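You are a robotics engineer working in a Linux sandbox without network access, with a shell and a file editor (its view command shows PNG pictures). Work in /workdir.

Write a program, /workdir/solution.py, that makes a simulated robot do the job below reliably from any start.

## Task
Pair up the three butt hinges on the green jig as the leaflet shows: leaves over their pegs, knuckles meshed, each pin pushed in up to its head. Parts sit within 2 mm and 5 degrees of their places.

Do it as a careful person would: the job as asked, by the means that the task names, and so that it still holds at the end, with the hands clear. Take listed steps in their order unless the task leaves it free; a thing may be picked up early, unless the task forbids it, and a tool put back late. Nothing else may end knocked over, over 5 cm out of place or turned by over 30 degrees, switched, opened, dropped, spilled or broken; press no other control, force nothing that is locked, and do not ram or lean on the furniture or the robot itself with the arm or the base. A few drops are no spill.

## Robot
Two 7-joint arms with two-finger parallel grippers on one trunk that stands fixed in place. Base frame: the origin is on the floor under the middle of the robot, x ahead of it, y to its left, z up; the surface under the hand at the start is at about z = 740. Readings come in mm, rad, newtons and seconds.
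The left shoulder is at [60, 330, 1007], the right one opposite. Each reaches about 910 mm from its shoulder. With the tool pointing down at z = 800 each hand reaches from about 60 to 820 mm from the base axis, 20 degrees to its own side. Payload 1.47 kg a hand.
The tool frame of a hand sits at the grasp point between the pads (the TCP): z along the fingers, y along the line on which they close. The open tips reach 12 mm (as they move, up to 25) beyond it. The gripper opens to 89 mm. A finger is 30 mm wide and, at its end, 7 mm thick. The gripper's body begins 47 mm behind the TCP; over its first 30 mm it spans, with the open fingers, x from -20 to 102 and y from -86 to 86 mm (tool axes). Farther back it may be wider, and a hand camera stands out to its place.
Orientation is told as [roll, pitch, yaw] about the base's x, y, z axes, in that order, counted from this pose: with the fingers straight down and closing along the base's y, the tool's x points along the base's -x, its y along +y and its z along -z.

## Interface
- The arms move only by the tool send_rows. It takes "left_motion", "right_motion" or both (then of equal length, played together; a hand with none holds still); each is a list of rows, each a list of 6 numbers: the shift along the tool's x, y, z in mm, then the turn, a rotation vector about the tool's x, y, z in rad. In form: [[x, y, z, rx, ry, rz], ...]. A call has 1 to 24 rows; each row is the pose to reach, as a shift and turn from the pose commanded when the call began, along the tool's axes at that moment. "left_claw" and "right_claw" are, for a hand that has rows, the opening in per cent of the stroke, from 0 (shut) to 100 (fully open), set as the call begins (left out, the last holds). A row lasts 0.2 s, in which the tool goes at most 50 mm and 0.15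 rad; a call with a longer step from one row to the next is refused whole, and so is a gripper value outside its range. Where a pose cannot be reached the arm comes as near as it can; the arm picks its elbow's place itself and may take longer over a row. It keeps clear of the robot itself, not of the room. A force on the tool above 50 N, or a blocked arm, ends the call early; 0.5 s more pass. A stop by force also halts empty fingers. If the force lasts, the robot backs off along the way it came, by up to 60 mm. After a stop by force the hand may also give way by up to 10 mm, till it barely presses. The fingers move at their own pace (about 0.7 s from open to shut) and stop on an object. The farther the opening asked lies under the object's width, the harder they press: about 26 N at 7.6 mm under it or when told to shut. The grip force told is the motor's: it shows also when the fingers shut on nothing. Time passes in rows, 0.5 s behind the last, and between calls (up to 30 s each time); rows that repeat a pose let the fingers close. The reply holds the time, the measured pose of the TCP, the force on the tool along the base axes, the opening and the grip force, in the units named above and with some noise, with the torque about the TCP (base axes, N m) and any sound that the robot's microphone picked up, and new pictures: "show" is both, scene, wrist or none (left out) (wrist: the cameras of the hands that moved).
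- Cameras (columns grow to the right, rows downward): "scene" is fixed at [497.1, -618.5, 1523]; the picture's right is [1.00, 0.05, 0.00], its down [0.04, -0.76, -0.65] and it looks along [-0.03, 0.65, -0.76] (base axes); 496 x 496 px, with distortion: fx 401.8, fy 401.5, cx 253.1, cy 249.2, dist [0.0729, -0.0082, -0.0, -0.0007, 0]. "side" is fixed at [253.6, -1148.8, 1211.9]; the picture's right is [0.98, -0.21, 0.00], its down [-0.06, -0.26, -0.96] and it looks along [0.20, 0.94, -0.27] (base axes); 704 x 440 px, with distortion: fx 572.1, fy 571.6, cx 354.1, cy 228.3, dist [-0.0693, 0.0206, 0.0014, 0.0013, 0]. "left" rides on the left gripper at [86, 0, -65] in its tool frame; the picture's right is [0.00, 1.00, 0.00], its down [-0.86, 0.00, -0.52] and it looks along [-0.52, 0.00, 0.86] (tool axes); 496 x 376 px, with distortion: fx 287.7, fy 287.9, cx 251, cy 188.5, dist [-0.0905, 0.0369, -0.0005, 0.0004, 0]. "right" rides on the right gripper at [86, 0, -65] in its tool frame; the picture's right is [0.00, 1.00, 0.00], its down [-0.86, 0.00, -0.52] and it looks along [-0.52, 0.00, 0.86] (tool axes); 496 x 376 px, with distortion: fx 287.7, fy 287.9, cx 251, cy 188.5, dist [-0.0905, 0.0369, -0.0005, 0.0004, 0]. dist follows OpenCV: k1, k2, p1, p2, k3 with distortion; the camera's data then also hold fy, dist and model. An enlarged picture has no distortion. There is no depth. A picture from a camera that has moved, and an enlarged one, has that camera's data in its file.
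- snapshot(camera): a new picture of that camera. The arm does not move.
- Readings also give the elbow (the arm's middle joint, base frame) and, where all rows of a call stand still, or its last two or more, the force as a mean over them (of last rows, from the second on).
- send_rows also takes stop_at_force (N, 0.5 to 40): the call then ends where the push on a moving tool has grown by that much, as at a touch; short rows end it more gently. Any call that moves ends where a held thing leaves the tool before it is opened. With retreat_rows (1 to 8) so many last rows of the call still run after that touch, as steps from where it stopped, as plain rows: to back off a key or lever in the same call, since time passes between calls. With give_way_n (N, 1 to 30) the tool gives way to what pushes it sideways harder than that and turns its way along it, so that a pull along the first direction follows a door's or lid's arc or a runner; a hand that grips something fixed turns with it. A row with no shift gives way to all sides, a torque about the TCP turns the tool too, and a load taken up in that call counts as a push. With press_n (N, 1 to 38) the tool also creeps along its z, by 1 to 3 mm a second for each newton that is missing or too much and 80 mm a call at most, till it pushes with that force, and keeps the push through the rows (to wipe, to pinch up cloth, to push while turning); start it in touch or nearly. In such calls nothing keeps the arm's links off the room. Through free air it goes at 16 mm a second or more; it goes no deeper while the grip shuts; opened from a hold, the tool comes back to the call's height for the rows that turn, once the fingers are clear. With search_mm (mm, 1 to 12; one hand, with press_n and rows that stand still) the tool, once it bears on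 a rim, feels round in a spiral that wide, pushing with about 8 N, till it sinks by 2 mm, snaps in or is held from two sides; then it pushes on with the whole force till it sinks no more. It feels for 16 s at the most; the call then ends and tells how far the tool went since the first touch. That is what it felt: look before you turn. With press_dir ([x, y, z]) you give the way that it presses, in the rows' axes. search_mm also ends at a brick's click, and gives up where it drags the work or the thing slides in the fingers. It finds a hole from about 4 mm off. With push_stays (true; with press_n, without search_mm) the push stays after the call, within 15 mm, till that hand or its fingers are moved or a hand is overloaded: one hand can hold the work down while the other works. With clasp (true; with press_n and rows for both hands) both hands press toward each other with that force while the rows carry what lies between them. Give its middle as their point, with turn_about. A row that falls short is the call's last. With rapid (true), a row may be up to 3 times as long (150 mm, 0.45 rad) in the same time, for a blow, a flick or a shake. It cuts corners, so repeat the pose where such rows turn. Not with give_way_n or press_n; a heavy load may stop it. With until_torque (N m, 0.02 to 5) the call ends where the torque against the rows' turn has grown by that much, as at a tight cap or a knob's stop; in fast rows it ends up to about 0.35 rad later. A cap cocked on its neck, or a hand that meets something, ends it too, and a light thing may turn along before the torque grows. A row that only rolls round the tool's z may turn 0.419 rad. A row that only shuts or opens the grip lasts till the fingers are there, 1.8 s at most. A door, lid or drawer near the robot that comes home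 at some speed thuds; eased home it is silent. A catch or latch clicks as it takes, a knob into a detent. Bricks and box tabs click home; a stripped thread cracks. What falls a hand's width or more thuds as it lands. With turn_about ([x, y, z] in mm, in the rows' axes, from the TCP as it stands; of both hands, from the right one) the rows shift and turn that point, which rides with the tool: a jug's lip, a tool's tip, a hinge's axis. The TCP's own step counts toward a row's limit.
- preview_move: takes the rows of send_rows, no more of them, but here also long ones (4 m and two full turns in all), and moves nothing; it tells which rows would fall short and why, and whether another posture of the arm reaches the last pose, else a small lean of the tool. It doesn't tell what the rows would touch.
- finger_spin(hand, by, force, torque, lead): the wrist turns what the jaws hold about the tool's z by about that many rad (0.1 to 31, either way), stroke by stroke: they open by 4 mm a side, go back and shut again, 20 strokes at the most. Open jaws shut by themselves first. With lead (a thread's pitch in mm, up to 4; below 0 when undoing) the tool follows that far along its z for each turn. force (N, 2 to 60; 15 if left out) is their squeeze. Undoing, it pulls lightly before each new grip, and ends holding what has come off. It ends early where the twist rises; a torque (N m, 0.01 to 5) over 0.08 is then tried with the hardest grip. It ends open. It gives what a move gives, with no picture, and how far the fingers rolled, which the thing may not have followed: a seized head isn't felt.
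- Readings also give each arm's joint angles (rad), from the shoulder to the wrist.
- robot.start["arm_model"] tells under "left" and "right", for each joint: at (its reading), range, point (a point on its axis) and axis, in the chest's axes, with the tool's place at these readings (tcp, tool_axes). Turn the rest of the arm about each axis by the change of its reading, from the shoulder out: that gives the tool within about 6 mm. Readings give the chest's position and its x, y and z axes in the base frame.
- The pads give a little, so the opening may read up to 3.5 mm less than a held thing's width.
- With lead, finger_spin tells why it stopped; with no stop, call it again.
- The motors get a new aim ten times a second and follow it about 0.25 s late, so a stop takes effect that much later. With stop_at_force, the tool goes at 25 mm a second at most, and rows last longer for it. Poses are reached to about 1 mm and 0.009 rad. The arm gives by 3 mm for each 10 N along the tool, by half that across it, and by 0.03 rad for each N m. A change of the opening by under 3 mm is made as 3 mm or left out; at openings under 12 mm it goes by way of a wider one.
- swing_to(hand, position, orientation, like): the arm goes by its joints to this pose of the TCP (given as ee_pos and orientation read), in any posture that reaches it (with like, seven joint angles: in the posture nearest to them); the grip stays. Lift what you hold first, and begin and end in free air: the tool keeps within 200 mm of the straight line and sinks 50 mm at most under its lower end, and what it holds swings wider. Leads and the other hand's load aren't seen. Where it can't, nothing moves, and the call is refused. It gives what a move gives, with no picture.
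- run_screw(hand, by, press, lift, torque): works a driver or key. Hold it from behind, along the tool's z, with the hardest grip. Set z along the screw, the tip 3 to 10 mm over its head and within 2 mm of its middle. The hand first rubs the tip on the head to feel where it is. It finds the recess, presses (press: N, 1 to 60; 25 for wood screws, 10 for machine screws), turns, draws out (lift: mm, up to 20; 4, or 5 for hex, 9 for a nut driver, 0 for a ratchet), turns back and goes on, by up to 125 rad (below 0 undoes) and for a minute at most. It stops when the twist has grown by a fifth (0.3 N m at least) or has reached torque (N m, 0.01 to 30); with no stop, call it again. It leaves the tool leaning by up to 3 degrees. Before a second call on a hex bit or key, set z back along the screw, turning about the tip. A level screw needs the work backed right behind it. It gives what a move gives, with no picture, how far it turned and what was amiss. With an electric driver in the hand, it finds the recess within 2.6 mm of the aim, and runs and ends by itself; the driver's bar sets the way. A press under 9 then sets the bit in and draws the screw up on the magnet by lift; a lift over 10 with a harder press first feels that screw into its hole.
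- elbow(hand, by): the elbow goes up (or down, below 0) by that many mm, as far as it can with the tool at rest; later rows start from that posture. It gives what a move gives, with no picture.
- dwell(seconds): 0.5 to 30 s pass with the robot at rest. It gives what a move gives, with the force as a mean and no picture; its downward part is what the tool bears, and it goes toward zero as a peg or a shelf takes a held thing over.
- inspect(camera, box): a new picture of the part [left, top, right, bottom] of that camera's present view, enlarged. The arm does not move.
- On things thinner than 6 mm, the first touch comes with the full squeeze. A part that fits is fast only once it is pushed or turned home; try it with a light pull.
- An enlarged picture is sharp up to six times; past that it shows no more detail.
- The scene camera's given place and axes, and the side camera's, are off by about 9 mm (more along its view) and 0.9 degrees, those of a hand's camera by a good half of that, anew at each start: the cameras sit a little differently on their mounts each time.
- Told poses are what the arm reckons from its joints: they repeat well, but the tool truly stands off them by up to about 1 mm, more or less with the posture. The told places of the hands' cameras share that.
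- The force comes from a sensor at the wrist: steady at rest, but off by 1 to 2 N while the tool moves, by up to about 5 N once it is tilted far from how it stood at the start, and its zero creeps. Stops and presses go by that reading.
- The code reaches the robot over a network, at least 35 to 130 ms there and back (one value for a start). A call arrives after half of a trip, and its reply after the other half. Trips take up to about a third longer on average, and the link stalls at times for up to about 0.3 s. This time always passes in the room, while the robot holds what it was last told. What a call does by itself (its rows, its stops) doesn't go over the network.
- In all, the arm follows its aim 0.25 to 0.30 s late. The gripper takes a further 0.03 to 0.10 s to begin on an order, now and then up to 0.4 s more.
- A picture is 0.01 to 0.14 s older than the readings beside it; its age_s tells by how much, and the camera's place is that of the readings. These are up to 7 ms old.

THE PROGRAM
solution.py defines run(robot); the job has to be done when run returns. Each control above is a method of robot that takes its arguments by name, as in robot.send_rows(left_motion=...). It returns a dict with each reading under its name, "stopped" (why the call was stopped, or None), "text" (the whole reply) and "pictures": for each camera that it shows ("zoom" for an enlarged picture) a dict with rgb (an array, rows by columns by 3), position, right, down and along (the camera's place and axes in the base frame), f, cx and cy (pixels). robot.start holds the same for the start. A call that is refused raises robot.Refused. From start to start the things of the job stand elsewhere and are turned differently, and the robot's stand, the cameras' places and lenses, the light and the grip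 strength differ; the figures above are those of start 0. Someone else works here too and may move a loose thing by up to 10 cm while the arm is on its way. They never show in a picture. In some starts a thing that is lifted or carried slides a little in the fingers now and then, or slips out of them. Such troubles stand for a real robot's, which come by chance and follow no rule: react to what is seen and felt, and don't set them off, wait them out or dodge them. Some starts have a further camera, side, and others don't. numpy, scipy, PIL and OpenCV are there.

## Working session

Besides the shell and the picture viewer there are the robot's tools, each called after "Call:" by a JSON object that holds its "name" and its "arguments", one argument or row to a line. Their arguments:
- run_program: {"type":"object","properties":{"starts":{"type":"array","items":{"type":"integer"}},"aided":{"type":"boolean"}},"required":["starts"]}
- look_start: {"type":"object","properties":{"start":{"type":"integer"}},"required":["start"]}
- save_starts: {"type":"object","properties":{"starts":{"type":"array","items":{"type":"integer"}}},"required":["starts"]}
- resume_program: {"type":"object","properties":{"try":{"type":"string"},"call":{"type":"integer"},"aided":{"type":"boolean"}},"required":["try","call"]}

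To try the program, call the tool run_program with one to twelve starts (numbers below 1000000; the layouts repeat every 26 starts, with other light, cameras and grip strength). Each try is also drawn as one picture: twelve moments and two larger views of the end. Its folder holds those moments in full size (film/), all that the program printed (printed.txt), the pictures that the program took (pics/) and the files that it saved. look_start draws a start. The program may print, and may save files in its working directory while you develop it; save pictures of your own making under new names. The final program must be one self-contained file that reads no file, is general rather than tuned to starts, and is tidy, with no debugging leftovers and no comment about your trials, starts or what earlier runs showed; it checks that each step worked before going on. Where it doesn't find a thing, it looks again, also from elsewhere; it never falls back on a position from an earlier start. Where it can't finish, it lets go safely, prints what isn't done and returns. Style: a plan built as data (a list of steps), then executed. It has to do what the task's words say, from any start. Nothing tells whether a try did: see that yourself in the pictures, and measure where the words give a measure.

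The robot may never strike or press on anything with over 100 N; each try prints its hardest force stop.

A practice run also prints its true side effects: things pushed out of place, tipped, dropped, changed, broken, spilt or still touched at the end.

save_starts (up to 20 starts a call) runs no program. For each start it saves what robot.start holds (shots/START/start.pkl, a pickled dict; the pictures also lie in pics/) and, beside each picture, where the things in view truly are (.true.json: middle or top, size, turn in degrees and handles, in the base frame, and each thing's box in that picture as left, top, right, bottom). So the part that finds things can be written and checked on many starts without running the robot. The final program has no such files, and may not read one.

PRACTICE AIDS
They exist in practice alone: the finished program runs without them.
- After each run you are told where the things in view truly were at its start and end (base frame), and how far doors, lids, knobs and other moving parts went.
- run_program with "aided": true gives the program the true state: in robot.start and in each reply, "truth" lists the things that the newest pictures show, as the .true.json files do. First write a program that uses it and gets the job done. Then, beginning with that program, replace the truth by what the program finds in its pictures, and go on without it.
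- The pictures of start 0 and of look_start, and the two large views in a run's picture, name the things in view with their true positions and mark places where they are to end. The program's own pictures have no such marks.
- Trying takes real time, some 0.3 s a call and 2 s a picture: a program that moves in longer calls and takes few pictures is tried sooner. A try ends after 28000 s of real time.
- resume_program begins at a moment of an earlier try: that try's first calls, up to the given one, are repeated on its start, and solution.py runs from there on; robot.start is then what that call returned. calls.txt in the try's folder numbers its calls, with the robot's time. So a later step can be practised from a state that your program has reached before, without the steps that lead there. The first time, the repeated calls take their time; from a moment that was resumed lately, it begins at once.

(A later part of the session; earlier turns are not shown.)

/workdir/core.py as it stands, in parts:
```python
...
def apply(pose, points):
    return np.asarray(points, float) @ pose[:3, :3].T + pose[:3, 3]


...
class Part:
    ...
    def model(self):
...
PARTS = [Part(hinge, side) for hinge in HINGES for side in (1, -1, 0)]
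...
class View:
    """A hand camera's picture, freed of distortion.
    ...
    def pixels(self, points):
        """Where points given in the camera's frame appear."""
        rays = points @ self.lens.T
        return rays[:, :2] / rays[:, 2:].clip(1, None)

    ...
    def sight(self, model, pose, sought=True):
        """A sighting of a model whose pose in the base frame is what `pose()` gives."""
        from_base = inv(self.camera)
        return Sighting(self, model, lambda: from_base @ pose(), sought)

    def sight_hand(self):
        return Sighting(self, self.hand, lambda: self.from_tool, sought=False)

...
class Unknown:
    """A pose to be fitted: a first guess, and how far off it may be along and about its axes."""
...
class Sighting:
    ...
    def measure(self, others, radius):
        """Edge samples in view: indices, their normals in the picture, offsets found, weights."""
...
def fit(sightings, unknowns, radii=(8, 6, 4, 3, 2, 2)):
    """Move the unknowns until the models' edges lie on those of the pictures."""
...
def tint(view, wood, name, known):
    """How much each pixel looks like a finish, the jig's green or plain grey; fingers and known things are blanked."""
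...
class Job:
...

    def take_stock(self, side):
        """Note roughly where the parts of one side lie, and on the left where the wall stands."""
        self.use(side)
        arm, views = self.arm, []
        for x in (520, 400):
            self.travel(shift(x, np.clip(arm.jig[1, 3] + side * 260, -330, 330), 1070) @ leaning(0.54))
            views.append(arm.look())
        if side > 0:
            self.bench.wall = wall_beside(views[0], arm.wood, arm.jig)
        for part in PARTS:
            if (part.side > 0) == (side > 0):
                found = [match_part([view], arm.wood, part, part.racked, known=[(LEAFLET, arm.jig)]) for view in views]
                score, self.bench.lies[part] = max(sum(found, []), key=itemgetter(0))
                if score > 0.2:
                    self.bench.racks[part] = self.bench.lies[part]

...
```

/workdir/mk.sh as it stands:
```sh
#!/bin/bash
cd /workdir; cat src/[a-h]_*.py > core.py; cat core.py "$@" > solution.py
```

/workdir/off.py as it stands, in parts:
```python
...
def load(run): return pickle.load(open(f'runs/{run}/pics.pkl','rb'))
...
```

Call:
{"name": "run_program", "arguments": {
  "starts": [13,14,15,16,17,18,19,20,21,22,23,24]
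}}

```text
start 13: the program ran to its end; ended at 673 s after 384 calls; force stops 0; side effects: none; picture: runs/055_start13/film.png
truly, at the start (base frame, mm): steel three-knuckle leaf middle [544.0, 240.0, 768.0], turned 115.0 degrees; steel two-knuckle leaf middle [415.0, -191.0, 768.0], turned -127.0 degrees; steel button-head pin middle [625.0, -200.0, 765.0], turned -71.0 degrees; brass three-knuckle leaf middle [484.0, 371.0, 768.0], turned 115.0 degrees; brass two-knuckle leaf middle [372.0, -248.0, 768.0], turned -127.0 degrees; brass button-head pin middle [635.0, -249.0, 765.0], turned -71.0 degrees; black three-knuckle leaf middle [514.0, 305.0, 768.0], turned 115.0 degrees; black two-knuckle leaf middle [458.0, -133.0, 768.0], turned -127.0 degrees; black button-head pin middle [646.0, -298.0, 765.0], turned -71.0 degrees; parts board middle [415.0, -191.0, 751.0], turned -127.0 degrees; pin cradle middle [633.0, -249.0, 752.0], turned -71.0 degrees; parts board middle [514.0, 305.0, 751.0], turned -65.0 degrees; grooved roller middle [529.0, -500.0, 748.0], turned -90.0 degrees
truly, at the end (base frame, mm): steel three-knuckle leaf middle [664.0, 154.0, 780.0], turned 90.0 degrees; steel two-knuckle leaf middle [664.0, 122.0, 780.0], turned -90.0 degrees; steel button-head pin middle [658.0, 138.0, 780.0], turned -90.0 degrees; brass three-knuckle leaf middle [658.0, 55.0, 780.0], turned 90.0 degrees; brass two-knuckle leaf middle [658.0, 25.0, 780.0], turned -90.0 degrees; brass button-head pin middle [651.0, 40.0, 780.0], turned -90.0 degrees; black three-knuckle leaf middle [652.0, -45.0, 780.0], turned 91.0 degrees; black two-knuckle leaf middle [652.0, -71.0, 780.0], turned -90.0 degrees; black button-head pin middle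 [646.0, -58.0, 780.0], turned -90.0 degrees; parts board middle [415.0, -191.0, 751.0], turned -127.0 degrees; parts board middle [514.0, 305.0, 751.0], turned -65.0 degrees; grooved roller middle [529.0, -500.0, 748.0], turned -90.0 degrees; pin cradle middle [633.0, -250.0, 752.0], turned -71.0 degrees; grooved roller middle [514.0, -575.0, 748.0], turned -90.0 degrees; grooved roller middle [599.0, -545.0, 748.0], turned -90.0 degrees
Could not lay the steel three-knuckle leaf over its pegs: it slipped out of the fingers.
Could not lay the brass three-knuckle leaf over its pegs: it slipped out of the fingers.
All three hinges are paired up.

start 14: the program ran to its end; ended at 627 s after 384 calls; force stops 0; side effects: none; picture: runs/055_start14/film.png
truly, at the start (base frame, mm): steel three-knuckle leaf middle [686.0, 352.0, 768.0], turned 113.0 degrees; steel two-knuckle leaf middle [530.0, -68.0, 768.0], turned -58.0 degrees; steel button-head pin middle [713.0, -157.0, 765.0], turned -80.0 degrees; brass three-knuckle leaf middle [630.0, 485.0, 768.0], turned 113.0 degrees; brass two-knuckle leaf middle [568.0, -129.0, 768.0], turned -58.0 degrees; brass button-head pin middle [715.0, -207.0, 765.0], turned -80.0 degrees; black three-knuckle leaf middle [658.0, 419.0, 768.0], turned 113.0 degrees; black two-knuckle leaf middle [492.0, -7.0, 768.0], turned -58.0 degrees; black button-head pin middle [718.0, -258.0, 765.0], turned -80.0 degrees; pin cradle middle [713.0, -207.0, 752.0], turned -80.0 degrees; parts board middle [530.0, -68.0, 751.0], turned -58.0 degrees; grooved roller middle [529.0, -450.0, 748.0], turned -90.0 degrees; grooved roller middle [599.0, -495.0, 748.0], turned -90.0 degrees; black slide block middle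 [689.0, -505.0, 754.0], turned -90.0 degrees; grooved roller middle [514.0, -525.0, 748.0], turned -90.0 degrees; grooved roller middle [604.0, -575.0, 748.0], turned -90.0 degrees
truly, at the end (base frame, mm): steel three-knuckle leaf middle [664.0, 204.0, 780.0], turned 90.0 degrees; steel two-knuckle leaf middle [664.0, 172.0, 780.0], turned -90.0 degrees; steel button-head pin middle [657.0, 188.0, 780.0], turned -90.0 degrees; brass three-knuckle leaf middle [658.0, 105.0, 780.0], turned 90.0 degrees; brass two-knuckle leaf middle [658.0, 76.0, 780.0], turned -90.0 degrees; brass button-head pin middle [651.0, 90.0, 780.0], turned -90.0 degrees; black three-knuckle leaf middle [652.0, 5.0, 780.0], turned 90.0 degrees; black two-knuckle leaf middle [652.0, -21.0, 780.0], turned -90.0 degrees; black button-head pin middle [646.0, -8.0, 780.0], turned -90.0 degrees; parts board middle [530.0, -68.0, 751.0], turned -58.0 degrees; grooved roller middle [529.0, -450.0, 748.0], turned -90.0 degrees; parts board middle [658.0, 419.0, 751.0], turned -67.0 degrees; grooved roller middle [514.0, -525.0, 748.0], turned -90.0 degrees; grooved roller middle [599.0, -495.0, 748.0], turned -90.0 degrees; pin cradle middle [713.0, -207.0, 752.0], turned -80.0 degrees
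Could not lay the steel three-knuckle leaf over its pegs: it slipped out of the fingers.
All three hinges are paired up.

start 15: the program ran to its end; ended at 550 s after 338 calls; force stops 0; side effects: none; picture: runs/055_start15/film.png
truly, at the start (base frame, mm): steel three-knuckle leaf middle [619.0, 339.0, 768.0], turned 119.0 degrees; steel two-knuckle leaf middle [540.0, -198.0, 768.0], turned -111.0 degrees; steel button-head pin middle [698.0, -121.0, 765.0], turned -91.0 degrees; brass three-knuckle leaf middle [548.0, 465.0, 768.0], turned 119.0 degrees; brass two-knuckle leaf middle [514.0, -265.0, 768.0], turned -111.0 degrees; brass button-head pin middle [691.0, -171.0, 765.0], turned -91.0 degrees; black three-knuckle leaf middle [583.0, 402.0, 768.0], turned 119.0 degrees; black two-knuckle leaf middle [566.0, -131.0, 768.0], turned -111.0 degrees; black button-head pin middle [684.0, -220.0, 765.0], turned -91.0 degrees; parts board middle [540.0, -198.0, 751.0], turned -111.0 degrees; parts board middle [583.0, 402.0, 751.0], turned -61.0 degrees; pin cradle middle [689.0, -170.0, 752.0], turned -91.0 degrees; grooved roller middle [579.0, -450.0, 748.0], turned -90.0 degrees
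truly, at the end (base frame, mm): steel three-knuckle leaf middle [714.0, 204.0, 780.0], turned 90.0 degrees; steel two-knuckle leaf middle [714.0, 172.0, 780.0], turned -90.0 degrees; steel button-head pin middle [707.0, 188.0, 780.0], turned -90.0 degrees; brass three-knuckle leaf middle [708.0, 104.0, 780.0], turned 90.0 degrees; brass two-knuckle leaf middle [708.0, 75.0, 780.0], turned -90.0 degrees; brass button-head pin middle [702.0, 90.0, 780.0], turned -90.0 degrees; black three-knuckle leaf middle [702.0, 5.0, 780.0], turned 90.0 degrees; black two-knuckle leaf middle [702.0, -21.0, 780.0], turned -90.0 degrees; black button-head pin middle [695.0, -8.0, 780.0], turned -90.0 degrees; parts board middle [540.0, -198.0, 751.0], turned -111.0 degrees; parts board middle [583.0, 402.0, 751.0], turned -61.0 degrees; grooved roller middle [579.0, -450.0, 748.0], turned -90.0 degrees; pin cradle middle [689.0, -170.0, 752.0], turned -91.0 degrees; grooved roller middle [564.0, -525.0, 748.0], turned -90.0 degrees
All three hinges are paired up.

start 16: the program ran to its end; ended at 546 s after 336 calls; force stops 0; side effects: none; picture: runs/055_start16/film.png
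truly, at the start (base frame, mm): steel three-knuckle leaf middle [494.0, 239.0, 768.0], turned 94.0 degrees; steel two-knuckle leaf middle [503.0, -38.0, 768.0], turned -98.0 degrees; steel button-head pin middle [648.0, -56.0, 765.0], turned -92.0 degrees; brass three-knuckle leaf middle [483.0, 383.0, 768.0], turned 94.0 degrees; brass two-knuckle leaf middle [493.0, -109.0, 768.0], turned -98.0 degrees; brass button-head pin middle [640.0, -106.0, 765.0], turned -92.0 degrees; black three-knuckle leaf middle [488.0, 311.0, 768.0], turned 94.0 degrees; black two-knuckle leaf middle [512.0, 33.0, 768.0], turned -98.0 degrees; black button-head pin middle [632.0, -155.0, 765.0], turned -92.0 degrees; parts board middle [503.0, -38.0, 751.0], turned -98.0 degrees; parts board middle [488.0, 311.0, 751.0], turned -86.0 degrees; pin cradle middle [638.0, -105.0, 752.0], turned -92.0 degrees
truly, at the end (base frame, mm): steel three-knuckle leaf middle [664.0, 254.0, 780.0], turned 90.0 degrees; steel two-knuckle leaf middle [664.0, 222.0, 780.0], turned -90.0 degrees; steel button-head pin middle [657.0, 238.0, 780.0], turned -90.0 degrees; brass three-knuckle leaf middle [658.0, 155.0, 780.0], turned 90.0 degrees; brass two-knuckle leaf middle [658.0, 126.0, 780.0], turned -90.0 degrees; brass button-head pin middle [651.0, 140.0, 780.0], turned -90.0 degrees; black three-knuckle leaf middle [652.0, 55.0, 780.0], turned 90.0 degrees; black two-knuckle leaf middle [652.0, 29.0, 780.0], turned -90.0 degrees; black button-head pin middle [645.0, 42.0, 780.0], turned -90.0 degrees; parts board middle [488.0, 311.0, 751.0], turned -86.0 degrees; parts board middle [503.0, -38.0, 751.0], turned -98.0 degrees; grooved roller middle [529.0, -400.0, 748.0], turned -90.0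 degrees; pin cradle middle [638.0, -105.0, 752.0], turned -92.0 degrees; grooved roller middle [514.0, -475.0, 748.0], turned -90.0 degrees; grooved roller middle [599.0, -445.0, 748.0], turned -90.0 degrees
All three hinges are paired up.

start 17: the program ran to its end; ended at 532 s after 336 calls; force stops 0; side effects: none; picture: runs/055_start17/film.png
truly, at the start (base frame, mm): steel three-knuckle leaf middle [664.0, 249.0, 768.0], turned 118.0 degrees; steel two-knuckle leaf middle [603.0, -224.0, 768.0], turned -87.0 degrees; steel button-head pin middle [730.0, -213.0, 765.0], turned -91.0 degrees; brass three-knuckle leaf middle [597.0, 376.0, 768.0], turned 118.0 degrees; brass two-knuckle leaf middle [606.0, -296.0, 768.0], turned -87.0 degrees; brass button-head pin middle [723.0, -263.0, 765.0], turned -91.0 degrees; black three-knuckle leaf middle [631.0, 312.0, 768.0], turned 118.0 degrees; black two-knuckle leaf middle [599.0, -152.0, 768.0], turned -87.0 degrees; black button-head pin middle [715.0, -313.0, 765.0], turned -91.0 degrees; grooved roller middle [564.0, -625.0, 748.0], turned -90.0 degrees; grooved roller middle [569.0, -700.0, 748.0], turned -90.0 degrees; grooved roller middle [579.0, -550.0, 748.0], turned -90.0 degrees; brass wire guide middle [559.0, -785.0, 756.0], turned -90.0 degrees
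truly, at the end (base frame, mm): steel three-knuckle leaf middle [714.0, 104.0, 780.0], turned 90.0 degrees; steel two-knuckle leaf middle [714.0, 72.0, 780.0], turned -90.0 degrees; steel button-head pin middle [708.0, 88.0, 780.0], turned -90.0 degrees; brass three-knuckle leaf middle [708.0, 5.0, 780.0], turned 90.0 degrees; brass two-knuckle leaf middle [708.0, -24.0, 780.0], turned -90.0 degrees; brass button-head pin middle [701.0, -10.0, 780.0], turned -90.0 degrees; black three-knuckle leaf middle [702.0, -95.0, 780.0], turned 90.0 degrees; black two-knuckle leaf middle [702.0, -121.0, 780.0], turned -90.0 degrees; black button-head pin middle [695.0, -108.0, 780.0], turned -90.0 degrees; parts board middle [631.0, 312.0, 751.0], turned -62.0 degrees; parts board middle [603.0, -224.0, 751.0], turned -87.0 degrees; grooved roller middle [579.0, -550.0, 748.0], turned -90.0 degrees; grooved roller middle [564.0, -625.0, 748.0], turned -90.0 degrees
All three hinges are paired up.

start 18: the program ran to its end; ended at 1449 s after 1008 calls; force stops 0; side effects: none; picture: runs/055_start18/film.png
truly, at the start (base frame, mm): steel three-knuckle leaf middle [498.0, 197.0, 768.0], turned 104.0 degrees; steel two-knuckle leaf middle [523.0, -141.0, 768.0], turned -73.0 degrees; steel button-head pin middle [667.0, -164.0, 765.0], turned -80.0 degrees; brass three-knuckle leaf middle [464.0, 337.0, 768.0], turned 104.0 degrees; brass two-knuckle leaf middle [544.0, -210.0, 768.0], turned -73.0 degrees; brass button-head pin middle [669.0, -215.0, 765.0], turned -80.0 degrees; black three-knuckle leaf middle [481.0, 267.0, 768.0], turned 104.0 degrees; black two-knuckle leaf middle [502.0, -72.0, 768.0], turned -73.0 degrees; black button-head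 pin middle [672.0, -265.0, 765.0], turned -80.0 degrees; parts board middle [481.0, 267.0, 751.0], turned -76.0 degrees; parts board middle [523.0, -141.0, 751.0], turned -73.0 degrees; pin cradle middle [667.0, -215.0, 752.0], turned -80.0 degrees; grooved roller middle [529.0, -450.0, 748.0], turned -90.0 degrees
truly, at the end (base frame, mm): steel three-knuckle leaf middle [664.0, 204.0, 780.0], turned 90.0 degrees; steel two-knuckle leaf middle [664.0, 172.0, 780.0], turned -90.0 degrees; steel button-head pin middle [667.0, -164.0, 765.0], turned -80.0 degrees; brass three-knuckle leaf middle [464.0, 337.0, 768.0], turned 104.0 degrees; brass two-knuckle leaf middle [544.0, -210.0, 768.0], turned -73.0 degrees; brass button-head pin middle [669.0, -215.0, 765.0], turned -80.0 degrees; black three-knuckle leaf middle [481.0, 267.0, 768.0], turned 104.0 degrees; black two-knuckle leaf middle [502.0, -72.0, 768.0], turned -73.0 degrees; black button-head pin middle [672.0, -265.0, 765.0], turned -80.0 degrees; parts board middle [523.0, -141.0, 751.0], turned -73.0 degrees; parts board middle [481.0, 267.0, 751.0], turned -76.0 degrees; grooved roller middle [529.0, -450.0, 748.0], turned -90.0 degrees; pin cradle middle [667.0, -215.0, 752.0], turned -80.0 degrees; grooved roller middle [514.0, -525.0, 748.0], turned -90.0 degrees; grooved roller middle [599.0, -495.0, 748.0], turned -90.0 degrees
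Could not push the steel pin in up to its head: it is not to be seen.
Could not push the steel pin in up to its head: it is not to be seen.
Could not push the steel pin in up to its head: it is not to be seen.
Could not push the steel pin in up to its head: it is not to be seen.
Could not push the steel pin in up to its head: it is not to be seen.
Could not push the steel pin in up to its head: it is not to be seen.
Could not push the steel pin in up to its head: it is not to be seen.
Could not push the steel pin in up to its head: it is not to be seen.
Not done: push the steel pin in up to its head; lay the brass three-knuckle leaf over its pegs; lay the brass two-knuckle leaf over its pegs; push the brass pin in up to its head; lay the black three-knuckle leaf over its pegs; lay the black two-knuckle leaf over its pegs; push the black pin in up to its head; inspect the steel hinge; inspect the brass hinge

start 19: the program ran to its end; ended at 599 s after 338 calls; force stops 0; side effects: none; picture: runs/055_start19/film.png
truly, at the start (base frame, mm): steel three-knuckle leaf middle [585.0, 250.0, 768.0], turned 51.0 degrees; steel two-knuckle leaf middle [592.0, -207.0, 768.0], turned -77.0 degrees; steel button-head pin middle [740.0, -197.0, 765.0], turned -75.0 degrees; brass three-knuckle leaf middle [675.0, 362.0, 768.0], turned 51.0 degrees; brass two-knuckle leaf middle [609.0, -277.0, 768.0], turned -77.0 degrees; brass button-head pin middle [747.0, -247.0, 765.0], turned -75.0 degrees; black three-knuckle leaf middle [630.0, 306.0, 768.0], turned 51.0 degrees; black two-knuckle leaf middle [575.0, -137.0, 768.0], turned -77.0 degrees; black button-head pin middle [754.0, -297.0, 765.0], turned -75.0 degrees; parts board middle [592.0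, -207.0, 751.0], turned -77.0 degrees; parts board middle [630.0, 306.0, 751.0], turned -129.0 degrees; pin cradle middle [745.0, -247.0, 752.0], turned -75.0 degrees
truly, at the end (base frame, mm): steel three-knuckle leaf middle [764.0, 154.0, 780.0], turned 90.0 degrees; steel two-knuckle leaf middle [764.0, 122.0, 780.0], turned -90.0 degrees; steel button-head pin middle [757.0, 138.0, 780.0], turned -90.0 degrees; brass three-knuckle leaf middle [758.0, 55.0, 780.0], turned 90.0 degrees; brass two-knuckle leaf middle [758.0, 26.0, 780.0], turned -90.0 degrees; brass button-head pin middle [751.0, 40.0, 780.0], turned -90.0 degrees; black three-knuckle leaf middle [752.0, -45.0, 780.0], turned 90.0 degrees; black two-knuckle leaf middle [752.0, -71.0, 780.0], turned -90.0 degrees; black button-head pin middle [745.0, -58.0, 780.0], turned -90.0 degrees; parts board middle [592.0, -207.0, 751.0], turned -77.0 degrees; parts board middle [630.0, 306.0, 751.0], turned -129.0 degrees; grooved roller middle [629.0, -500.0, 748.0], turned -90.0 degrees
All three hinges are paired up.

start 20: the program ran to its end; ended at 522 s after 337 calls; force stops 0; side effects: none; picture: runs/055_start20/film.png
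truly, at the start (base frame, mm): steel three-knuckle leaf middle [589.0, 164.0, 768.0], turned 86.0 degrees; steel two-knuckle leaf middle [602.0, -176.0, 768.0], turned -76.0 degrees; steel button-head pin middle [764.0, -267.0, 765.0], turned -99.0 degrees; brass three-knuckle leaf middle [600.0, 308.0, 768.0], turned 86.0 degrees; brass two-knuckle leaf middle [619.0, -246.0, 768.0], turned -76.0 degrees; brass button-head pin middle [750.0, -315.0, 765.0], turned -99.0 degrees; black three-knuckle leaf middle [595.0, 236.0, 768.0], turned 86.0 degrees; black two-knuckle leaf middle [585.0, -106.0, 768.0], turned -76.0 degrees; black button-head pin middle [736.0, -363.0, 765.0], turned -99.0 degrees; parts board middle [595.0, 236.0, 751.0], turned -94.0 degrees; grooved roller middle [614.0, -625.0, 748.0], turned -90.0 degrees; grooved roller middle [619.0, -700.0, 748.0], turned -90.0 degrees; brass wire guide middle [609.0, -785.0, 756.0], turned -90.0 degrees; grooved roller middle [629.0, -550.0, 748.0], turned -90.0 degrees
truly, at the end (base frame, mm): steel three-knuckle leaf middle [764.0, 104.0, 780.0], turned 90.0 degrees; steel two-knuckle leaf middle [764.0, 72.0, 780.0], turned -90.0 degrees; steel button-head pin middle [757.0, 88.0, 780.0], turned -90.0 degrees; brass three-knuckle leaf middle [758.0, 4.0, 780.0], turned 90.0 degrees; brass two-knuckle leaf middle [758.0, -25.0, 780.0], turned -90.0 degrees; brass button-head pin middle [752.0, -10.0, 780.0], turned -90.0 degrees; black three-knuckle leaf middle [752.0, -95.0, 780.0], turned 90.0 degrees; black two-knuckle leaf middle [752.0, -121.0, 780.0], turned -90.0 degrees; black button-head pin middle [745.0, -108.0, 780.0], turned -90.0 degrees; parts board middle [595.0, 236.0, 751.0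], turned -94.0 degrees; parts board middle [602.0, -176.0, 751.0], turned -76.0 degrees; grooved roller middle [629.0, -550.0, 748.0], turned -90.0 degrees
All three hinges are paired up.

start 21: the program ran to its end; ended at 585 s after 345 calls; force stops 0; side effects: none; picture: runs/055_start21/film.png
truly, at the start (base frame, mm): steel three-knuckle leaf middle [435.0, 177.0, 768.0], turned 51.0 degrees; steel two-knuckle leaf middle [497.0, -168.0, 768.0], turned -60.0 degrees; steel button-head pin middle [690.0, -184.0, 765.0], turned -110.0 degrees; brass three-knuckle leaf middle [525.0, 290.0, 768.0], turned 51.0 degrees; brass two-knuckle leaf middle [533.0, -230.0, 768.0], turned -60.0 degrees; brass button-head pin middle [667.0, -229.0, 765.0], turned -110.0 degrees; black three-knuckle leaf middle [480.0, 234.0, 768.0], turned 51.0 degrees; black two-knuckle leaf middle [461.0, -106.0, 768.0], turned -60.0 degrees; black button-head pin middle [644.0, -274.0, 765.0], turned -110.0 degrees; pin cradle middle [666.0, -228.0, 752.0], turned -110.0 degrees; parts board middle [497.0, -168.0, 751.0], turned -60.0 degrees; grooved roller middle [579.0, -500.0, 748.0], turned -90.0 degrees; parts board middle [480.0, 234.0, 751.0], turned -129.0 degrees; grooved roller middle [649.0, -545.0, 748.0], turned -90.0 degrees; grooved roller middle [564.0, -575.0, 748.0], turned -90.0 degrees; black slide block middle [739.0, -555.0, 754.0], turned -90.0 degrees
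truly, at the end (base frame, mm): steel three-knuckle leaf middle [714.0, 154.0, 780.0], turned 90.0 degrees; steel two-knuckle leaf middle [714.0, 122.0, 780.0], turned -90.0 degrees; steel button-head pin middle [707.0, 138.0, 780.0], turned -90.0 degrees; brass three-knuckle leaf middle [708.0, 55.0, 780.0], turned 90.0 degrees; brass two-knuckle leaf middle [708.0, 25.0, 780.0], turned -90.0 degrees; brass button-head pin middle [701.0, 40.0, 780.0], turned -90.0 degrees; black three-knuckle leaf middle [702.0, -45.0, 780.0], turned 90.0 degrees; black two-knuckle leaf middle [702.0, -71.0, 780.0], turned -90.0 degrees; black button-head pin middle [695.0, -58.0, 780.0], turned -90.0 degrees; parts board middle [497.0, -168.0, 751.0], turned -60.0 degrees; parts board middle [480.0, 234.0, 751.0], turned -129.0 degrees; grooved roller middle [579.0, -500.0, 748.0], turned -90.0 degrees; pin cradle middle [665.0, -229.0, 752.0], turned -110.0 degrees; grooved roller middle [564.0, -575.0, 748.0], turned -90.0 degrees
All three hinges are paired up.

start 22: the program ran to its end; ended at 587 s after 370 calls; force stops 0; side effects: none; picture: runs/055_start22/film.png
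truly, at the start (base frame, mm): steel three-knuckle leaf middle [611.0, 243.0, 768.0], turned 52.0 degrees; steel two-knuckle leaf middle [560.0, -162.0, 768.0], turned -101.0 degrees; steel button-head pin middle [770.0, -214.0, 765.0], turned -103.0 degrees; brass three-knuckle leaf middle [699.0, 357.0, 768.0], turned 52.0 degrees; brass two-knuckle leaf middle [547.0, -233.0, 768.0], turned -101.0 degrees; brass button-head pin middle [753.0, -262.0, 765.0], turned -103.0 degrees; black three-knuckle leaf middle [655.0, 300.0, 768.0], turned 52.0 degrees; black two-knuckle leaf middle [574.0, -92.0, 768.0], turned -101.0 degrees; black button-head pin middle [736.0, -309.0, 765.0], turned -103.0 degrees; parts board middle [655.0, 300.0, 751.0], turned -128.0 degrees; grooved roller middle [614.0, -575.0, 748.0], turned -90.0 degrees; grooved roller middle [619.0, -650.0, 748.0], turned -90.0 degrees; brass wire guide middle [609.0, -735.0, 756.0], turned -90.0 degrees
truly, at the end (base frame, mm): steel three-knuckle leaf middle [764.0, 154.0, 780.0], turned 90.0 degrees; steel two-knuckle leaf middle [764.0, 122.0, 780.0], turned -90.0 degrees; steel button-head pin middle [757.0, 138.0, 780.0], turned -90.0 degrees; brass three-knuckle leaf middle [758.0, 54.0, 780.0], turned 90.0 degrees; brass two-knuckle leaf middle [758.0, 25.0, 780.0], turned -90.0 degrees; brass button-head pin middle [752.0, 40.0, 780.0], turned -90.0 degrees; black three-knuckle leaf middle [752.0, -45.0, 780.0], turned 90.0 degrees; black two-knuckle leaf middle [752.0, -71.0, 780.0], turned -90.0 degrees; black button-head pin middle [745.0, -58.0, 780.0], turned -90.0 degrees; parts board middle [560.0, -162.0, 751.0], turned -101.0 degrees; parts board middle [655.0, 300.0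, 751.0], turned -128.0 degrees; grooved roller middle [629.0, -500.0, 748.0], turned -90.0 degrees
All three hinges are paired up.

start 23: the program ran to its end; ended at 578 s after 374 calls; force stops 0; side effects: none; picture: runs/055_start23/film.png
truly, at the start (base frame, mm): steel three-knuckle leaf middle [591.0, 254.0, 768.0], turned 108.0 degrees; steel two-knuckle leaf middle [505.0, -111.0, 768.0], turned -72.0 degrees; steel button-head pin middle [691.0, -219.0, 765.0], turned -67.0 degrees; brass three-knuckle leaf middle [548.0, 391.0, 768.0], turned 108.0 degrees; brass two-knuckle leaf middle [527.0, -180.0, 768.0], turned -72.0 degrees; brass button-head pin middle [705.0, -267.0, 765.0], turned -67.0 degrees; black three-knuckle leaf middle [569.0, 323.0, 768.0], turned 108.0 degrees; black two-knuckle leaf middle [483.0, -43.0, 768.0], turned -72.0 degrees; black button-head pin middle [719.0, -316.0, 765.0], turned -67.0 degrees; parts board middle [569.0, 323.0, 751.0], turned -72.0 degrees; parts board middle [505.0, -111.0, 751.0], turned -72.0 degrees; pin cradle middle [703.0, -267.0, 752.0], turned -67.0 degrees
truly, at the end (base frame, mm): steel three-knuckle leaf middle [664.0, 154.0, 780.0], turned 90.0 degrees; steel two-knuckle leaf middle [664.0, 122.0, 780.0], turned -90.0 degrees; steel button-head pin middle [658.0, 138.0, 780.0], turned -90.0 degrees; brass three-knuckle leaf middle [658.0, 55.0, 780.0], turned 90.0 degrees; brass two-knuckle leaf middle [658.0, 26.0, 780.0], turned -90.0 degrees; brass button-head pin middle [651.0, 40.0, 780.0], turned -90.0 degrees; black three-knuckle leaf middle [652.0, -45.0, 780.0], turned 90.0 degrees; black two-knuckle leaf middle [652.0, -71.0, 780.0], turned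 -90.0 degrees; black button-head pin middle [645.0, -58.0, 780.0], turned -90.0 degrees; parts board middle [569.0, 323.0, 751.0], turned -72.0 degrees; parts board middle [505.0, -111.0, 751.0], turned -72.0 degrees; grooved roller middle [529.0, -500.0, 748.0], turned -90.0 degrees; grooved roller middle [514.0, -575.0, 748.0], turned -90.0 degrees; pin cradle middle [703.0, -267.0, 752.0], turned -67.0 degrees; grooved roller middle [599.0, -545.0, 748.0], turned -90.0 degrees
Could not lay the brass two-knuckle leaf over its pegs: it slipped out of the fingers.
All three hinges are paired up.

start 24: the program ran to its end; ended at 533 s after 336 calls; force stops 0; side effects: none; picture: runs/055_start24/film.png
truly, at the start (base frame, mm): steel three-knuckle leaf middle [483.0, 351.0, 768.0], turned 79.0 degrees; steel two-knuckle leaf middle [561.0, -148.0, 768.0], turned -92.0 degrees; steel button-head pin middle [697.0, -94.0, 765.0], turned -86.0 degrees; brass three-knuckle leaf middle [510.0, 492.0, 768.0], turned 79.0 degrees; brass two-knuckle leaf middle [558.0, -220.0, 768.0], turned -92.0 degrees; brass button-head pin middle [695.0, -144.0, 765.0], turned -86.0 degrees; black three-knuckle leaf middle [497.0, 422.0, 768.0], turned 79.0 degrees; black two-knuckle leaf middle [563.0, -76.0, 768.0], turned -92.0 degrees; black button-head pin middle [693.0, -195.0, 765.0], turned -86.0 degrees; parts board middle [561.0, -148.0, 751.0], turned -92.0 degrees; pin cradle middle [693.0, -144.0, 752.0], turned -86.0 degrees; parts board middle [497.0, 422.0, 751.0], turned -101.0 degrees; grooved roller middle [529.0, -400.0, 748.0], turned -90.0 degrees
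truly, at the end (base frame, mm): steel three-knuckle leaf middle [664.0, 254.0, 780.0], turned 90.0 degrees; steel two-knuckle leaf middle [664.0, 222.0, 780.0], turned -90.0 degrees; steel button-head pin middle [657.0, 238.0, 780.0], turned -90.0 degrees; brass three-knuckle leaf middle [658.0, 155.0, 780.0], turned 91.0 degrees; brass two-knuckle leaf middle [658.0, 126.0, 780.0], turned -90.0 degrees; brass button-head pin middle [652.0, 140.0, 780.0], turned -90.0 degrees; black three-knuckle leaf middle [652.0, 55.0, 780.0], turned 91.0 degrees; black two-knuckle leaf middle [652.0, 29.0, 780.0], turned -90.0 degrees; black button-head pin middle [646.0, 42.0, 780.0], turned -90.0 degrees; parts board middle [497.0, 422.0, 751.0], turned -101.0 degrees; parts board middle [561.0, -148.0, 751.0], turned -92.0 degrees; grooved roller middle [529.0, -400.0, 748.0], turned -90.0 degrees; grooved roller middle [514.0, -475.0, 748.0], turned -90.0 degrees; pin cradle middle [693.0, -144.0, 752.0], turned -86.0 degrees; grooved roller middle [599.0, -445.0, 748.0], turned -90.0 degrees
All three hinges are paired up.
```

```bash
cd /workdir; ls runs/055_start18; ls runs/055_start18/pics | head -80 | tr '\n' ' '; sed -n 84,125p runs/055_start18/calls.txt | tr '\n' ';'
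```

```text
calls.txt
film
film.png
pics
printed.txt
solution.py
000_left.json 000_left.png 000_right.json 000_right.png 000_scene.json 000_scene.png 000_side.json 000_side.png 002_left.json 002_left.png 005_right.json 005_right.png 010_right.json 010_right.png 013_right.json 013_right.png 017_right.json 017_right.png 021_right.json 021_right.png 024_right.json 024_right.png 030_left.json 030_left.png 034_left.json 034_left.png 038_left.json 038_left.png 042_left.json 042_left.png 045_left.json 045_left.png 049_left.json 049_left.png 052_left.json 052_left.png 057_left.json 057_left.png 065_left.json 065_left.png 067_left.json 067_left.png 076_left.json 076_left.png 082_right.json 082_right.png 085_right.json 085_right.png 090_right.json 090_right.png 097_right.json 097_right.png 1002_right.json 1002_right.png 1006_right.json 1006_right.png 1009_right.json 1009_right.png 100_right.json 100_right.png 1012_right.json 1012_right.png 1015_right.json 1015_right.png 1018_right.json 1018_right.png 1021_right.json 1021_right.png 1024_right.json 1024_right.png 1027_right.json 1027_right.png 1031_right.json 1031_right.png 1035_right.json 1035_right.png 1038_right.json 1038_right.png 1042_right.json 1042_right.png 84 148.4 s send_rows;85 150.3 s send_rows;86 152.0 s swing_to;87 153.2 s send_rows;88 153.3 s snapshot;89 156.5 s send_rows;90 158.1 s swing_to;91 159.3 s send_rows;92 159.3 s snapshot;93 160.4 s swing_to;94 161.6 s send_rows;95 161.7 s snapshot;96 167.2 s swing_to;97 168.3 s send_rows;98 168.4 s snapshot;99 169.2 s send_rows;100 171.6 s swing_to;101 172.8 s send_rows;102 172.9 s snapshot;103 174.1 s send_rows;104 176.5 s swing_to;105 178.5 s send_rows;106 178.5 s snapshot;107 181.8 s swing_to;108 182.9 s send_rows;109 183.0 s snapshot;110 184.1 s swing_to;111 185.3 s send_rows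;112 185.3 s snapshot;113 190.8 s swing_to;114 191.9 s send_rows;115 192.0 s snapshot;116 192.9 s send_rows;117 195.2 s swing_to;118 196.4 s send_rows;119 196.5 s snapshot;120 197.8 s send_rows;121 199.2 s swing_to;122 200.4 s send_rows;123 200.5 s snapshot;124 201.5 s swing_to;125 202.7 s send_rows;
```

```bash
cd /workdir; cp solution.py old/solution_055.py; echo 'PLAN=[replace(s,tries=1) for s in PLAN[:8]]' > src/z_once.py; ./mk.sh src/z_dev.py src/z_once.py; ls runs/055_start18/pics | grep png | sort -n | sed -n 24,36p | tr '\n' ' '
```

```text
085_right.png 090_right.png 097_right.png 100_right.png 108_right.png 113_right.png 116_right.png 120_right.png 124_right.png 129_right.png 132_right.png 135_right.png 139_right.png 
```

Call:
{"name": "run_program", "arguments": {
  "starts": [18],
  "aided": true
}}

```text
start 18: the program ran to its end; ended at 297 s after 200 calls; force stops 0; side effects: none; picture: runs/056_start18/film.png
truly, at the start (base frame, mm): steel three-knuckle leaf middle [498.0, 197.0, 768.0], turned 104.0 degrees; steel two-knuckle leaf middle [523.0, -141.0, 768.0], turned -73.0 degrees; steel button-head pin middle [667.0, -164.0, 765.0], turned -80.0 degrees; brass three-knuckle leaf middle [464.0, 337.0, 768.0], turned 104.0 degrees; brass two-knuckle leaf middle [544.0, -210.0, 768.0], turned -73.0 degrees; brass button-head pin middle [669.0, -215.0, 765.0], turned -80.0 degrees; black three-knuckle leaf middle [481.0, 267.0, 768.0], turned 104.0 degrees; black two-knuckle leaf middle [502.0, -72.0, 768.0], turned -73.0 degrees; black button-head pin middle [672.0, -265.0, 765.0], turned -80.0 degrees; parts board middle [481.0, 267.0, 751.0], turned -76.0 degrees; parts board middle [523.0, -141.0, 751.0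], turned -73.0 degrees; pin cradle middle [667.0, -215.0, 752.0], turned -80.0 degrees; grooved roller middle [529.0, -450.0, 748.0], turned -90.0 degrees
truly, at the end (base frame, mm): steel three-knuckle leaf middle [664.0, 204.0, 780.0], turned 90.0 degrees; steel two-knuckle leaf middle [664.0, 172.0, 780.0], turned -90.0 degrees; steel button-head pin middle [667.0, -164.0, 765.0], turned -80.0 degrees; brass three-knuckle leaf middle [464.0, 337.0, 768.0], turned 104.0 degrees; brass two-knuckle leaf middle [544.0, -210.0, 768.0], turned -73.0 degrees; brass button-head pin middle [669.0, -215.0, 765.0], turned -80.0 degrees; black three-knuckle leaf middle [481.0, 267.0, 768.0], turned 104.0 degrees; black two-knuckle leaf middle [502.0, -72.0, 768.0], turned -73.0 degrees; black button-head pin middle [672.0, -265.0, 765.0], turned -80.0 degrees; parts board middle [523.0, -141.0, 751.0], turned -73.0 degrees; parts board middle [481.0, 267.0, 751.0], turned -76.0 degrees; grooved roller middle [529.0, -450.0, 748.0], turned -90.0 degrees; pin cradle middle [667.0, -215.0, 752.0], turned -80.0 degrees; grooved roller middle [514.0, -525.0, 748.0], turned -90.0 degrees; grooved roller middle [599.0, -495.0, 748.0], turned -90.0 degrees
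Could not push the steel pin in up to its head: it is not to be seen.
Not done: push the steel pin in up to its head
```

```bash
cd /workdir; grep -n "STOCK\|RECOG\|SETBACK" runs/056_start18/dev.txt | cut -c1-170; awk '/== push the steel/{f=1} f' runs/056_start18/dev.txt | head -12 | cut -c1-150; python - <<'E'
import pickle,cv2,numpy as np
from core import *
P=pickle.load(open('runs/056_start18/pics.pkl','rb'))
print([(p['call'],p['who']) for p in P][:32])
sel=[p for p in P if p['who']=='examine' and p['call']>88][:2]+[p for p in P if p['who']=='take_stock'][:1]
rows=[]
for p in sel:
    v=View(p['pic'],p['gap'],p['mount']); print(p['wood'],np.exp(p['wood'])-10)
    t=tint(v,p['wood'],'steel',[])
    rows.append(np.vstack([p['pic']['rgb'][...,::-1],np.repeat((t*255).astype('uint8')[...,None],3,2)]))
cv2.imwrite('v/t47.png',np.hstack(rows))
E
```

```text
8:  STOCK steel two-knuckle leaf True truth-est [-1.1  0.8  0. ] yaw 2 tilt 0
9:  STOCK steel pin True truth-est [0.9 1.4 0. ] yaw 0 tilt 11
10:  STOCK brass two-knuckle leaf True truth-est [-0.9 -0.2  0. ] yaw -3 tilt 0
11:  STOCK brass pin True truth-est [-1.3 -0.8  0. ] yaw 0 tilt 11
12:  STOCK black two-knuckle leaf True truth-est [-1.2 -0.   0. ] yaw 2 tilt 0
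13:  STOCK black pin True truth-est [ 0.3 -0.6  0. ] yaw 0 tilt 11
20:  STOCK steel three-knuckle leaf True truth-est [ 0.3 -0.3  0. ] yaw -1 tilt 0
21:  STOCK brass three-knuckle leaf True truth-est [ 0.2 -1.6  0. ] yaw -1 tilt 0
22:  STOCK black three-knuckle leaf True truth-est [-0.2 -0.4  0. ] yaw -1 tilt 0
25:  RECOG c42 steel three-knuckle leaf q 0.89 v2 (502 181 761 h14 p-0 r-0) truth-est [-0.5  0.1  0.7] yaw 0 tilt 0
44:  RECOG c69 steel two-knuckle leaf q 0.90 v2 (519 -126 762 h17 p0 r0) truth-est [-0.5  0.4 -0. ] yaw 0 tilt 0
65:  RECOG c95 steel pin q 0.59 v2 (623 -173 765 h10 p-0 r0) truth-est [ 1.2  1.5 -0.1] yaw 0 tilt 11
66:  RECOG c102 steel pin q 0.56 v4 (624 -172 766 h10 p-0 r-0) truth-est [ 0.9  1.2 -1.2] yaw 0 tilt 11
67:  RECOG c112 steel pin q 0.60 v2 (623 -173 766 h10 p0 r0) truth-est [ 1.2  1.5 -0.8] yaw 0 tilt 11
68:  RECOG c119 steel pin q 0.55 v4 (624 -172 766 h10 p0 r0) truth-est [ 0.9  1.1 -1.4] yaw 0 tilt 11
69:  RECOG c126 steel pin q 0.56 v2 (624 -172 769 h10 p1 r-0) truth-est [ 0.5  0.4 -5. ] yaw 0 tilt 11
70:  RECOG c133 steel pin q 0.52 v4 (624 -172 767 h10 p0 r-0) truth-est [ 0.8  0.9 -2. ] yaw 0 tilt 11
71:  RECOG c140 steel pin q 0.57 v2 (624 -172 768 h10 p0 r-0) truth-est [ 0.8  0.7 -3.4] yaw 0 tilt 11
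72:  RECOG c147 steel pin q 0.58 v4 (624 -172 766 h10 p1 r-0) truth-est [ 1.   0.8 -1.9] yaw 0 tilt 11
74:  RECOG c163 steel pin q 0.81 v2 (623 -169 770 h9 p-2 r0) truth-est [ 1.2 -2.  -3.8] yaw 1 tilt 11
75:  RECOG c169 steel pin q 0.61 v2 (624 -173 765 h10 p-0 r0) truth-est [ 1.1  1.5 -0. ] yaw 0 tilt 11
76:  RECOG c176 steel pin q 0.58 v4 (624 -172 766 h10 p1 r0) truth-est [ 0.9  0.9 -1.5] yaw 0 tilt 11
77:  RECOG c199 steel pin q 0.00 v2 False 
78:SETBACK c199 push the steel pin in up to its head : Setback it is not to be seen 
== push the steel pin in up to its head call 88 t 143.2
  RECOG c95 steel pin q 0.59 v2 (623 -173 765 h10 p-0 r0) truth-est [ 1.2  1.5 -0.1] yaw 0 tilt 11
  RECOG c102 steel pin q 0.56 v4 (624 -172 766 h10 p-0 r-0) truth-est [ 0.9  1.2 -1.2] yaw 0 tilt 11
  RECOG c112 steel pin q 0.60 v2 (623 -173 766 h10 p0 r0) truth-est [ 1.2  1.5 -0.8] yaw 0 tilt 11
  RECOG c119 steel pin q 0.55 v4 (624 -172 766 h10 p0 r0) truth-est [ 0.9  1.1 -1.4] yaw 0 tilt 11
  RECOG c126 steel pin q 0.56 v2 (624 -172 769 h10 p1 r-0) truth-est [ 0.5  0.4 -5. ] yaw 0 tilt 11
  RECOG c133 steel pin q 0.52 v4 (624 -172 767 h10 p0 r-0) truth-est [ 0.8  0.9 -2. ] yaw 0 tilt 11
  RECOG c140 steel pin q 0.57 v2 (624 -172 768 h10 p0 r-0) truth-est [ 0.8  0.7 -3.4] yaw 0 tilt 11
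  RECOG c147 steel pin q 0.58 v4 (624 -172 766 h10 p1 r-0) truth-est [ 1.   0.8 -1.9] yaw 0 tilt 11
   f84 recognise [2.2 -12.7 -18.4|0 -8 -20] (623 -169 770 h9 p-2 r-0) sup 0.75/1.0 0.86/1.0
  RECOG c163 steel pin q 0.81 v2 (623 -169 770 h9 p-2 r0) truth-est [ 1.2 -2.  -3.8] yaw 1 tilt 11
  RECOG c169 steel pin q 0.61 v2 (624 -173 765 h10 p-0 r0) truth-est [ 1.1  1.5 -0. ] yaw 0 tilt 11
[(2, 'find_jig'), (4, 'find_jig'), (8, 'calibrate'), (11, 'calibrate'), (14, 'calibrate'), (17, 'take_stock'), (20, 'take_stock'), (24, 'calibrate'), (27, 'calibrate'), (30, 'calibrate'), (33, 'take_stock'), (36, 'take_stock'), (39, 'examine'), (42, 'examine'), (46, 'grasp'), (52, 'measure_load'), (54, 'measure_load'), (61, 'check'), (66, 'examine'), (69, 'examine'), (73, 'grasp'), (79, 'measure_load'), (81, 'measure_load'), (88, 'check'), (92, 'examine'), (95, 'examine'), (98, 'confirm'), (102, 'confirm'), (106, 'guesses'), (109, 'examine'), (112, 'examine'), (115, 'confirm')]
[4.6948223 4.542817  4.3005786] [99.37937  83.95511  63.742455]
[4.6948223 4.542817  4.3005786] [99.37937  83.95511  63.742455]
[4.6948223 4.542817  4.3005786] [99.37937  83.95511  63.742455]
```

View /workdir/v/t47.png

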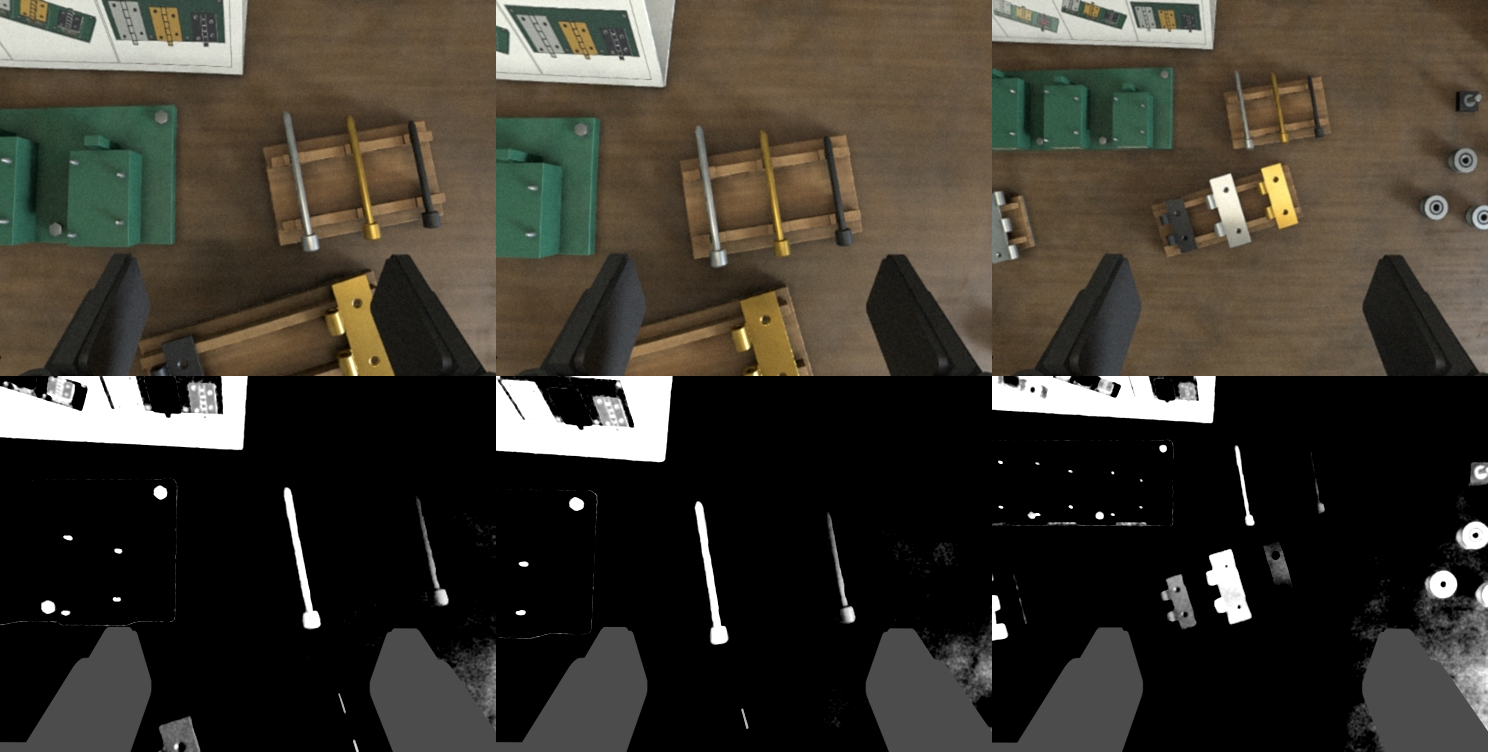

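```bash
cd /workdir; cat > t48.py <<'E'
import pickle,cv2,numpy as np,sys,glob,core,core_old
np.set_printoptions(precision=2,suppress=True,linewidth=200)
P=pickle.load(open('runs/056_start18/pics.pkl','rb'))
ims=[]
for C in (core_old,core):
  for c in (92,95):
    p=[p for p in P if p['call']==c][0]
    view=C.View(p['pic'],p['gap'],p['mount']); part=C.PARTS[2]
    lie=C.Unknown(p['lies'][2],(4,4,1),(0.005,0.005,0.06))
    s=view.sight(part.model,lambda: lie.pose); ss=[s,view.sight_hand()]
    C.fit(ss,[lie],(5,4,3,2,2)); r=s.measure(ss,2); print(C.__name__,lie.offset,s.support); sc=7
    idx,n,o,w=r; pts=part.model.points[idx]; m=(pts[:,0]>5)&(pts[:,0]<60)
    out=view.pixels(C.apply(s.place(),pts))-view.pixels(C.apply(s.place(),pts*(1,0,0)))
    sg=np.sign((out*n).sum(1)); l=out[:,0]<0; print('  outward',np.median((o*sg)[m&l]),np.median((o*sg)[m&~l]))
    im=cv2.resize(view.image[...,::-1].astype('uint8'),None,fx=sc,fy=sc,interpolation=cv2.INTER_CUBIC)
    Q=view.pixels(C.apply(s.place(),s.model.points[r[0]]))
    for q,o,n in zip(Q,r[2],r[1]):
        x,y=np.round((q+.5)*sc-.5).astype(int); im[y-1:y+2,x-1:x+2]=(0,255,0) if abs(o)<.9 else (0,0,255)
        x,y=np.round((q+o*n+.5)*sc-.5).astype(int); im[y:y+2,x:x+2]=(255,255,0)
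    x,y=(Q.mean(0)*sc).astype(int); ims.append(im[y-620:y+480,x-180:x+180])
cv2.imwrite('v/t48.png',np.hstack(ims))
E
python t48.py
```

```text
core_old [ 0.16  0.75  0.36 -0.   -0.   -0.  ] 0.9371241577436275
  outward 0.6590697318315506 0.40399276465177536
core_old [ 0.05  0.76  0.31 -0.   -0.   -0.  ] 0.8845395027166258
  outward 0.6629823297262192 0.4941117372363806
core [-0.3   0.29  0.22 -0.   -0.   -0.01] 0.5545145183609453
  outward 1.8958947882056236 0.11790190637111664
core [-0.25  0.27  0.12 -0.   -0.   -0.01] 0.5466696618937487
  outward 1.9886565171182156 0.1552644819021225
```

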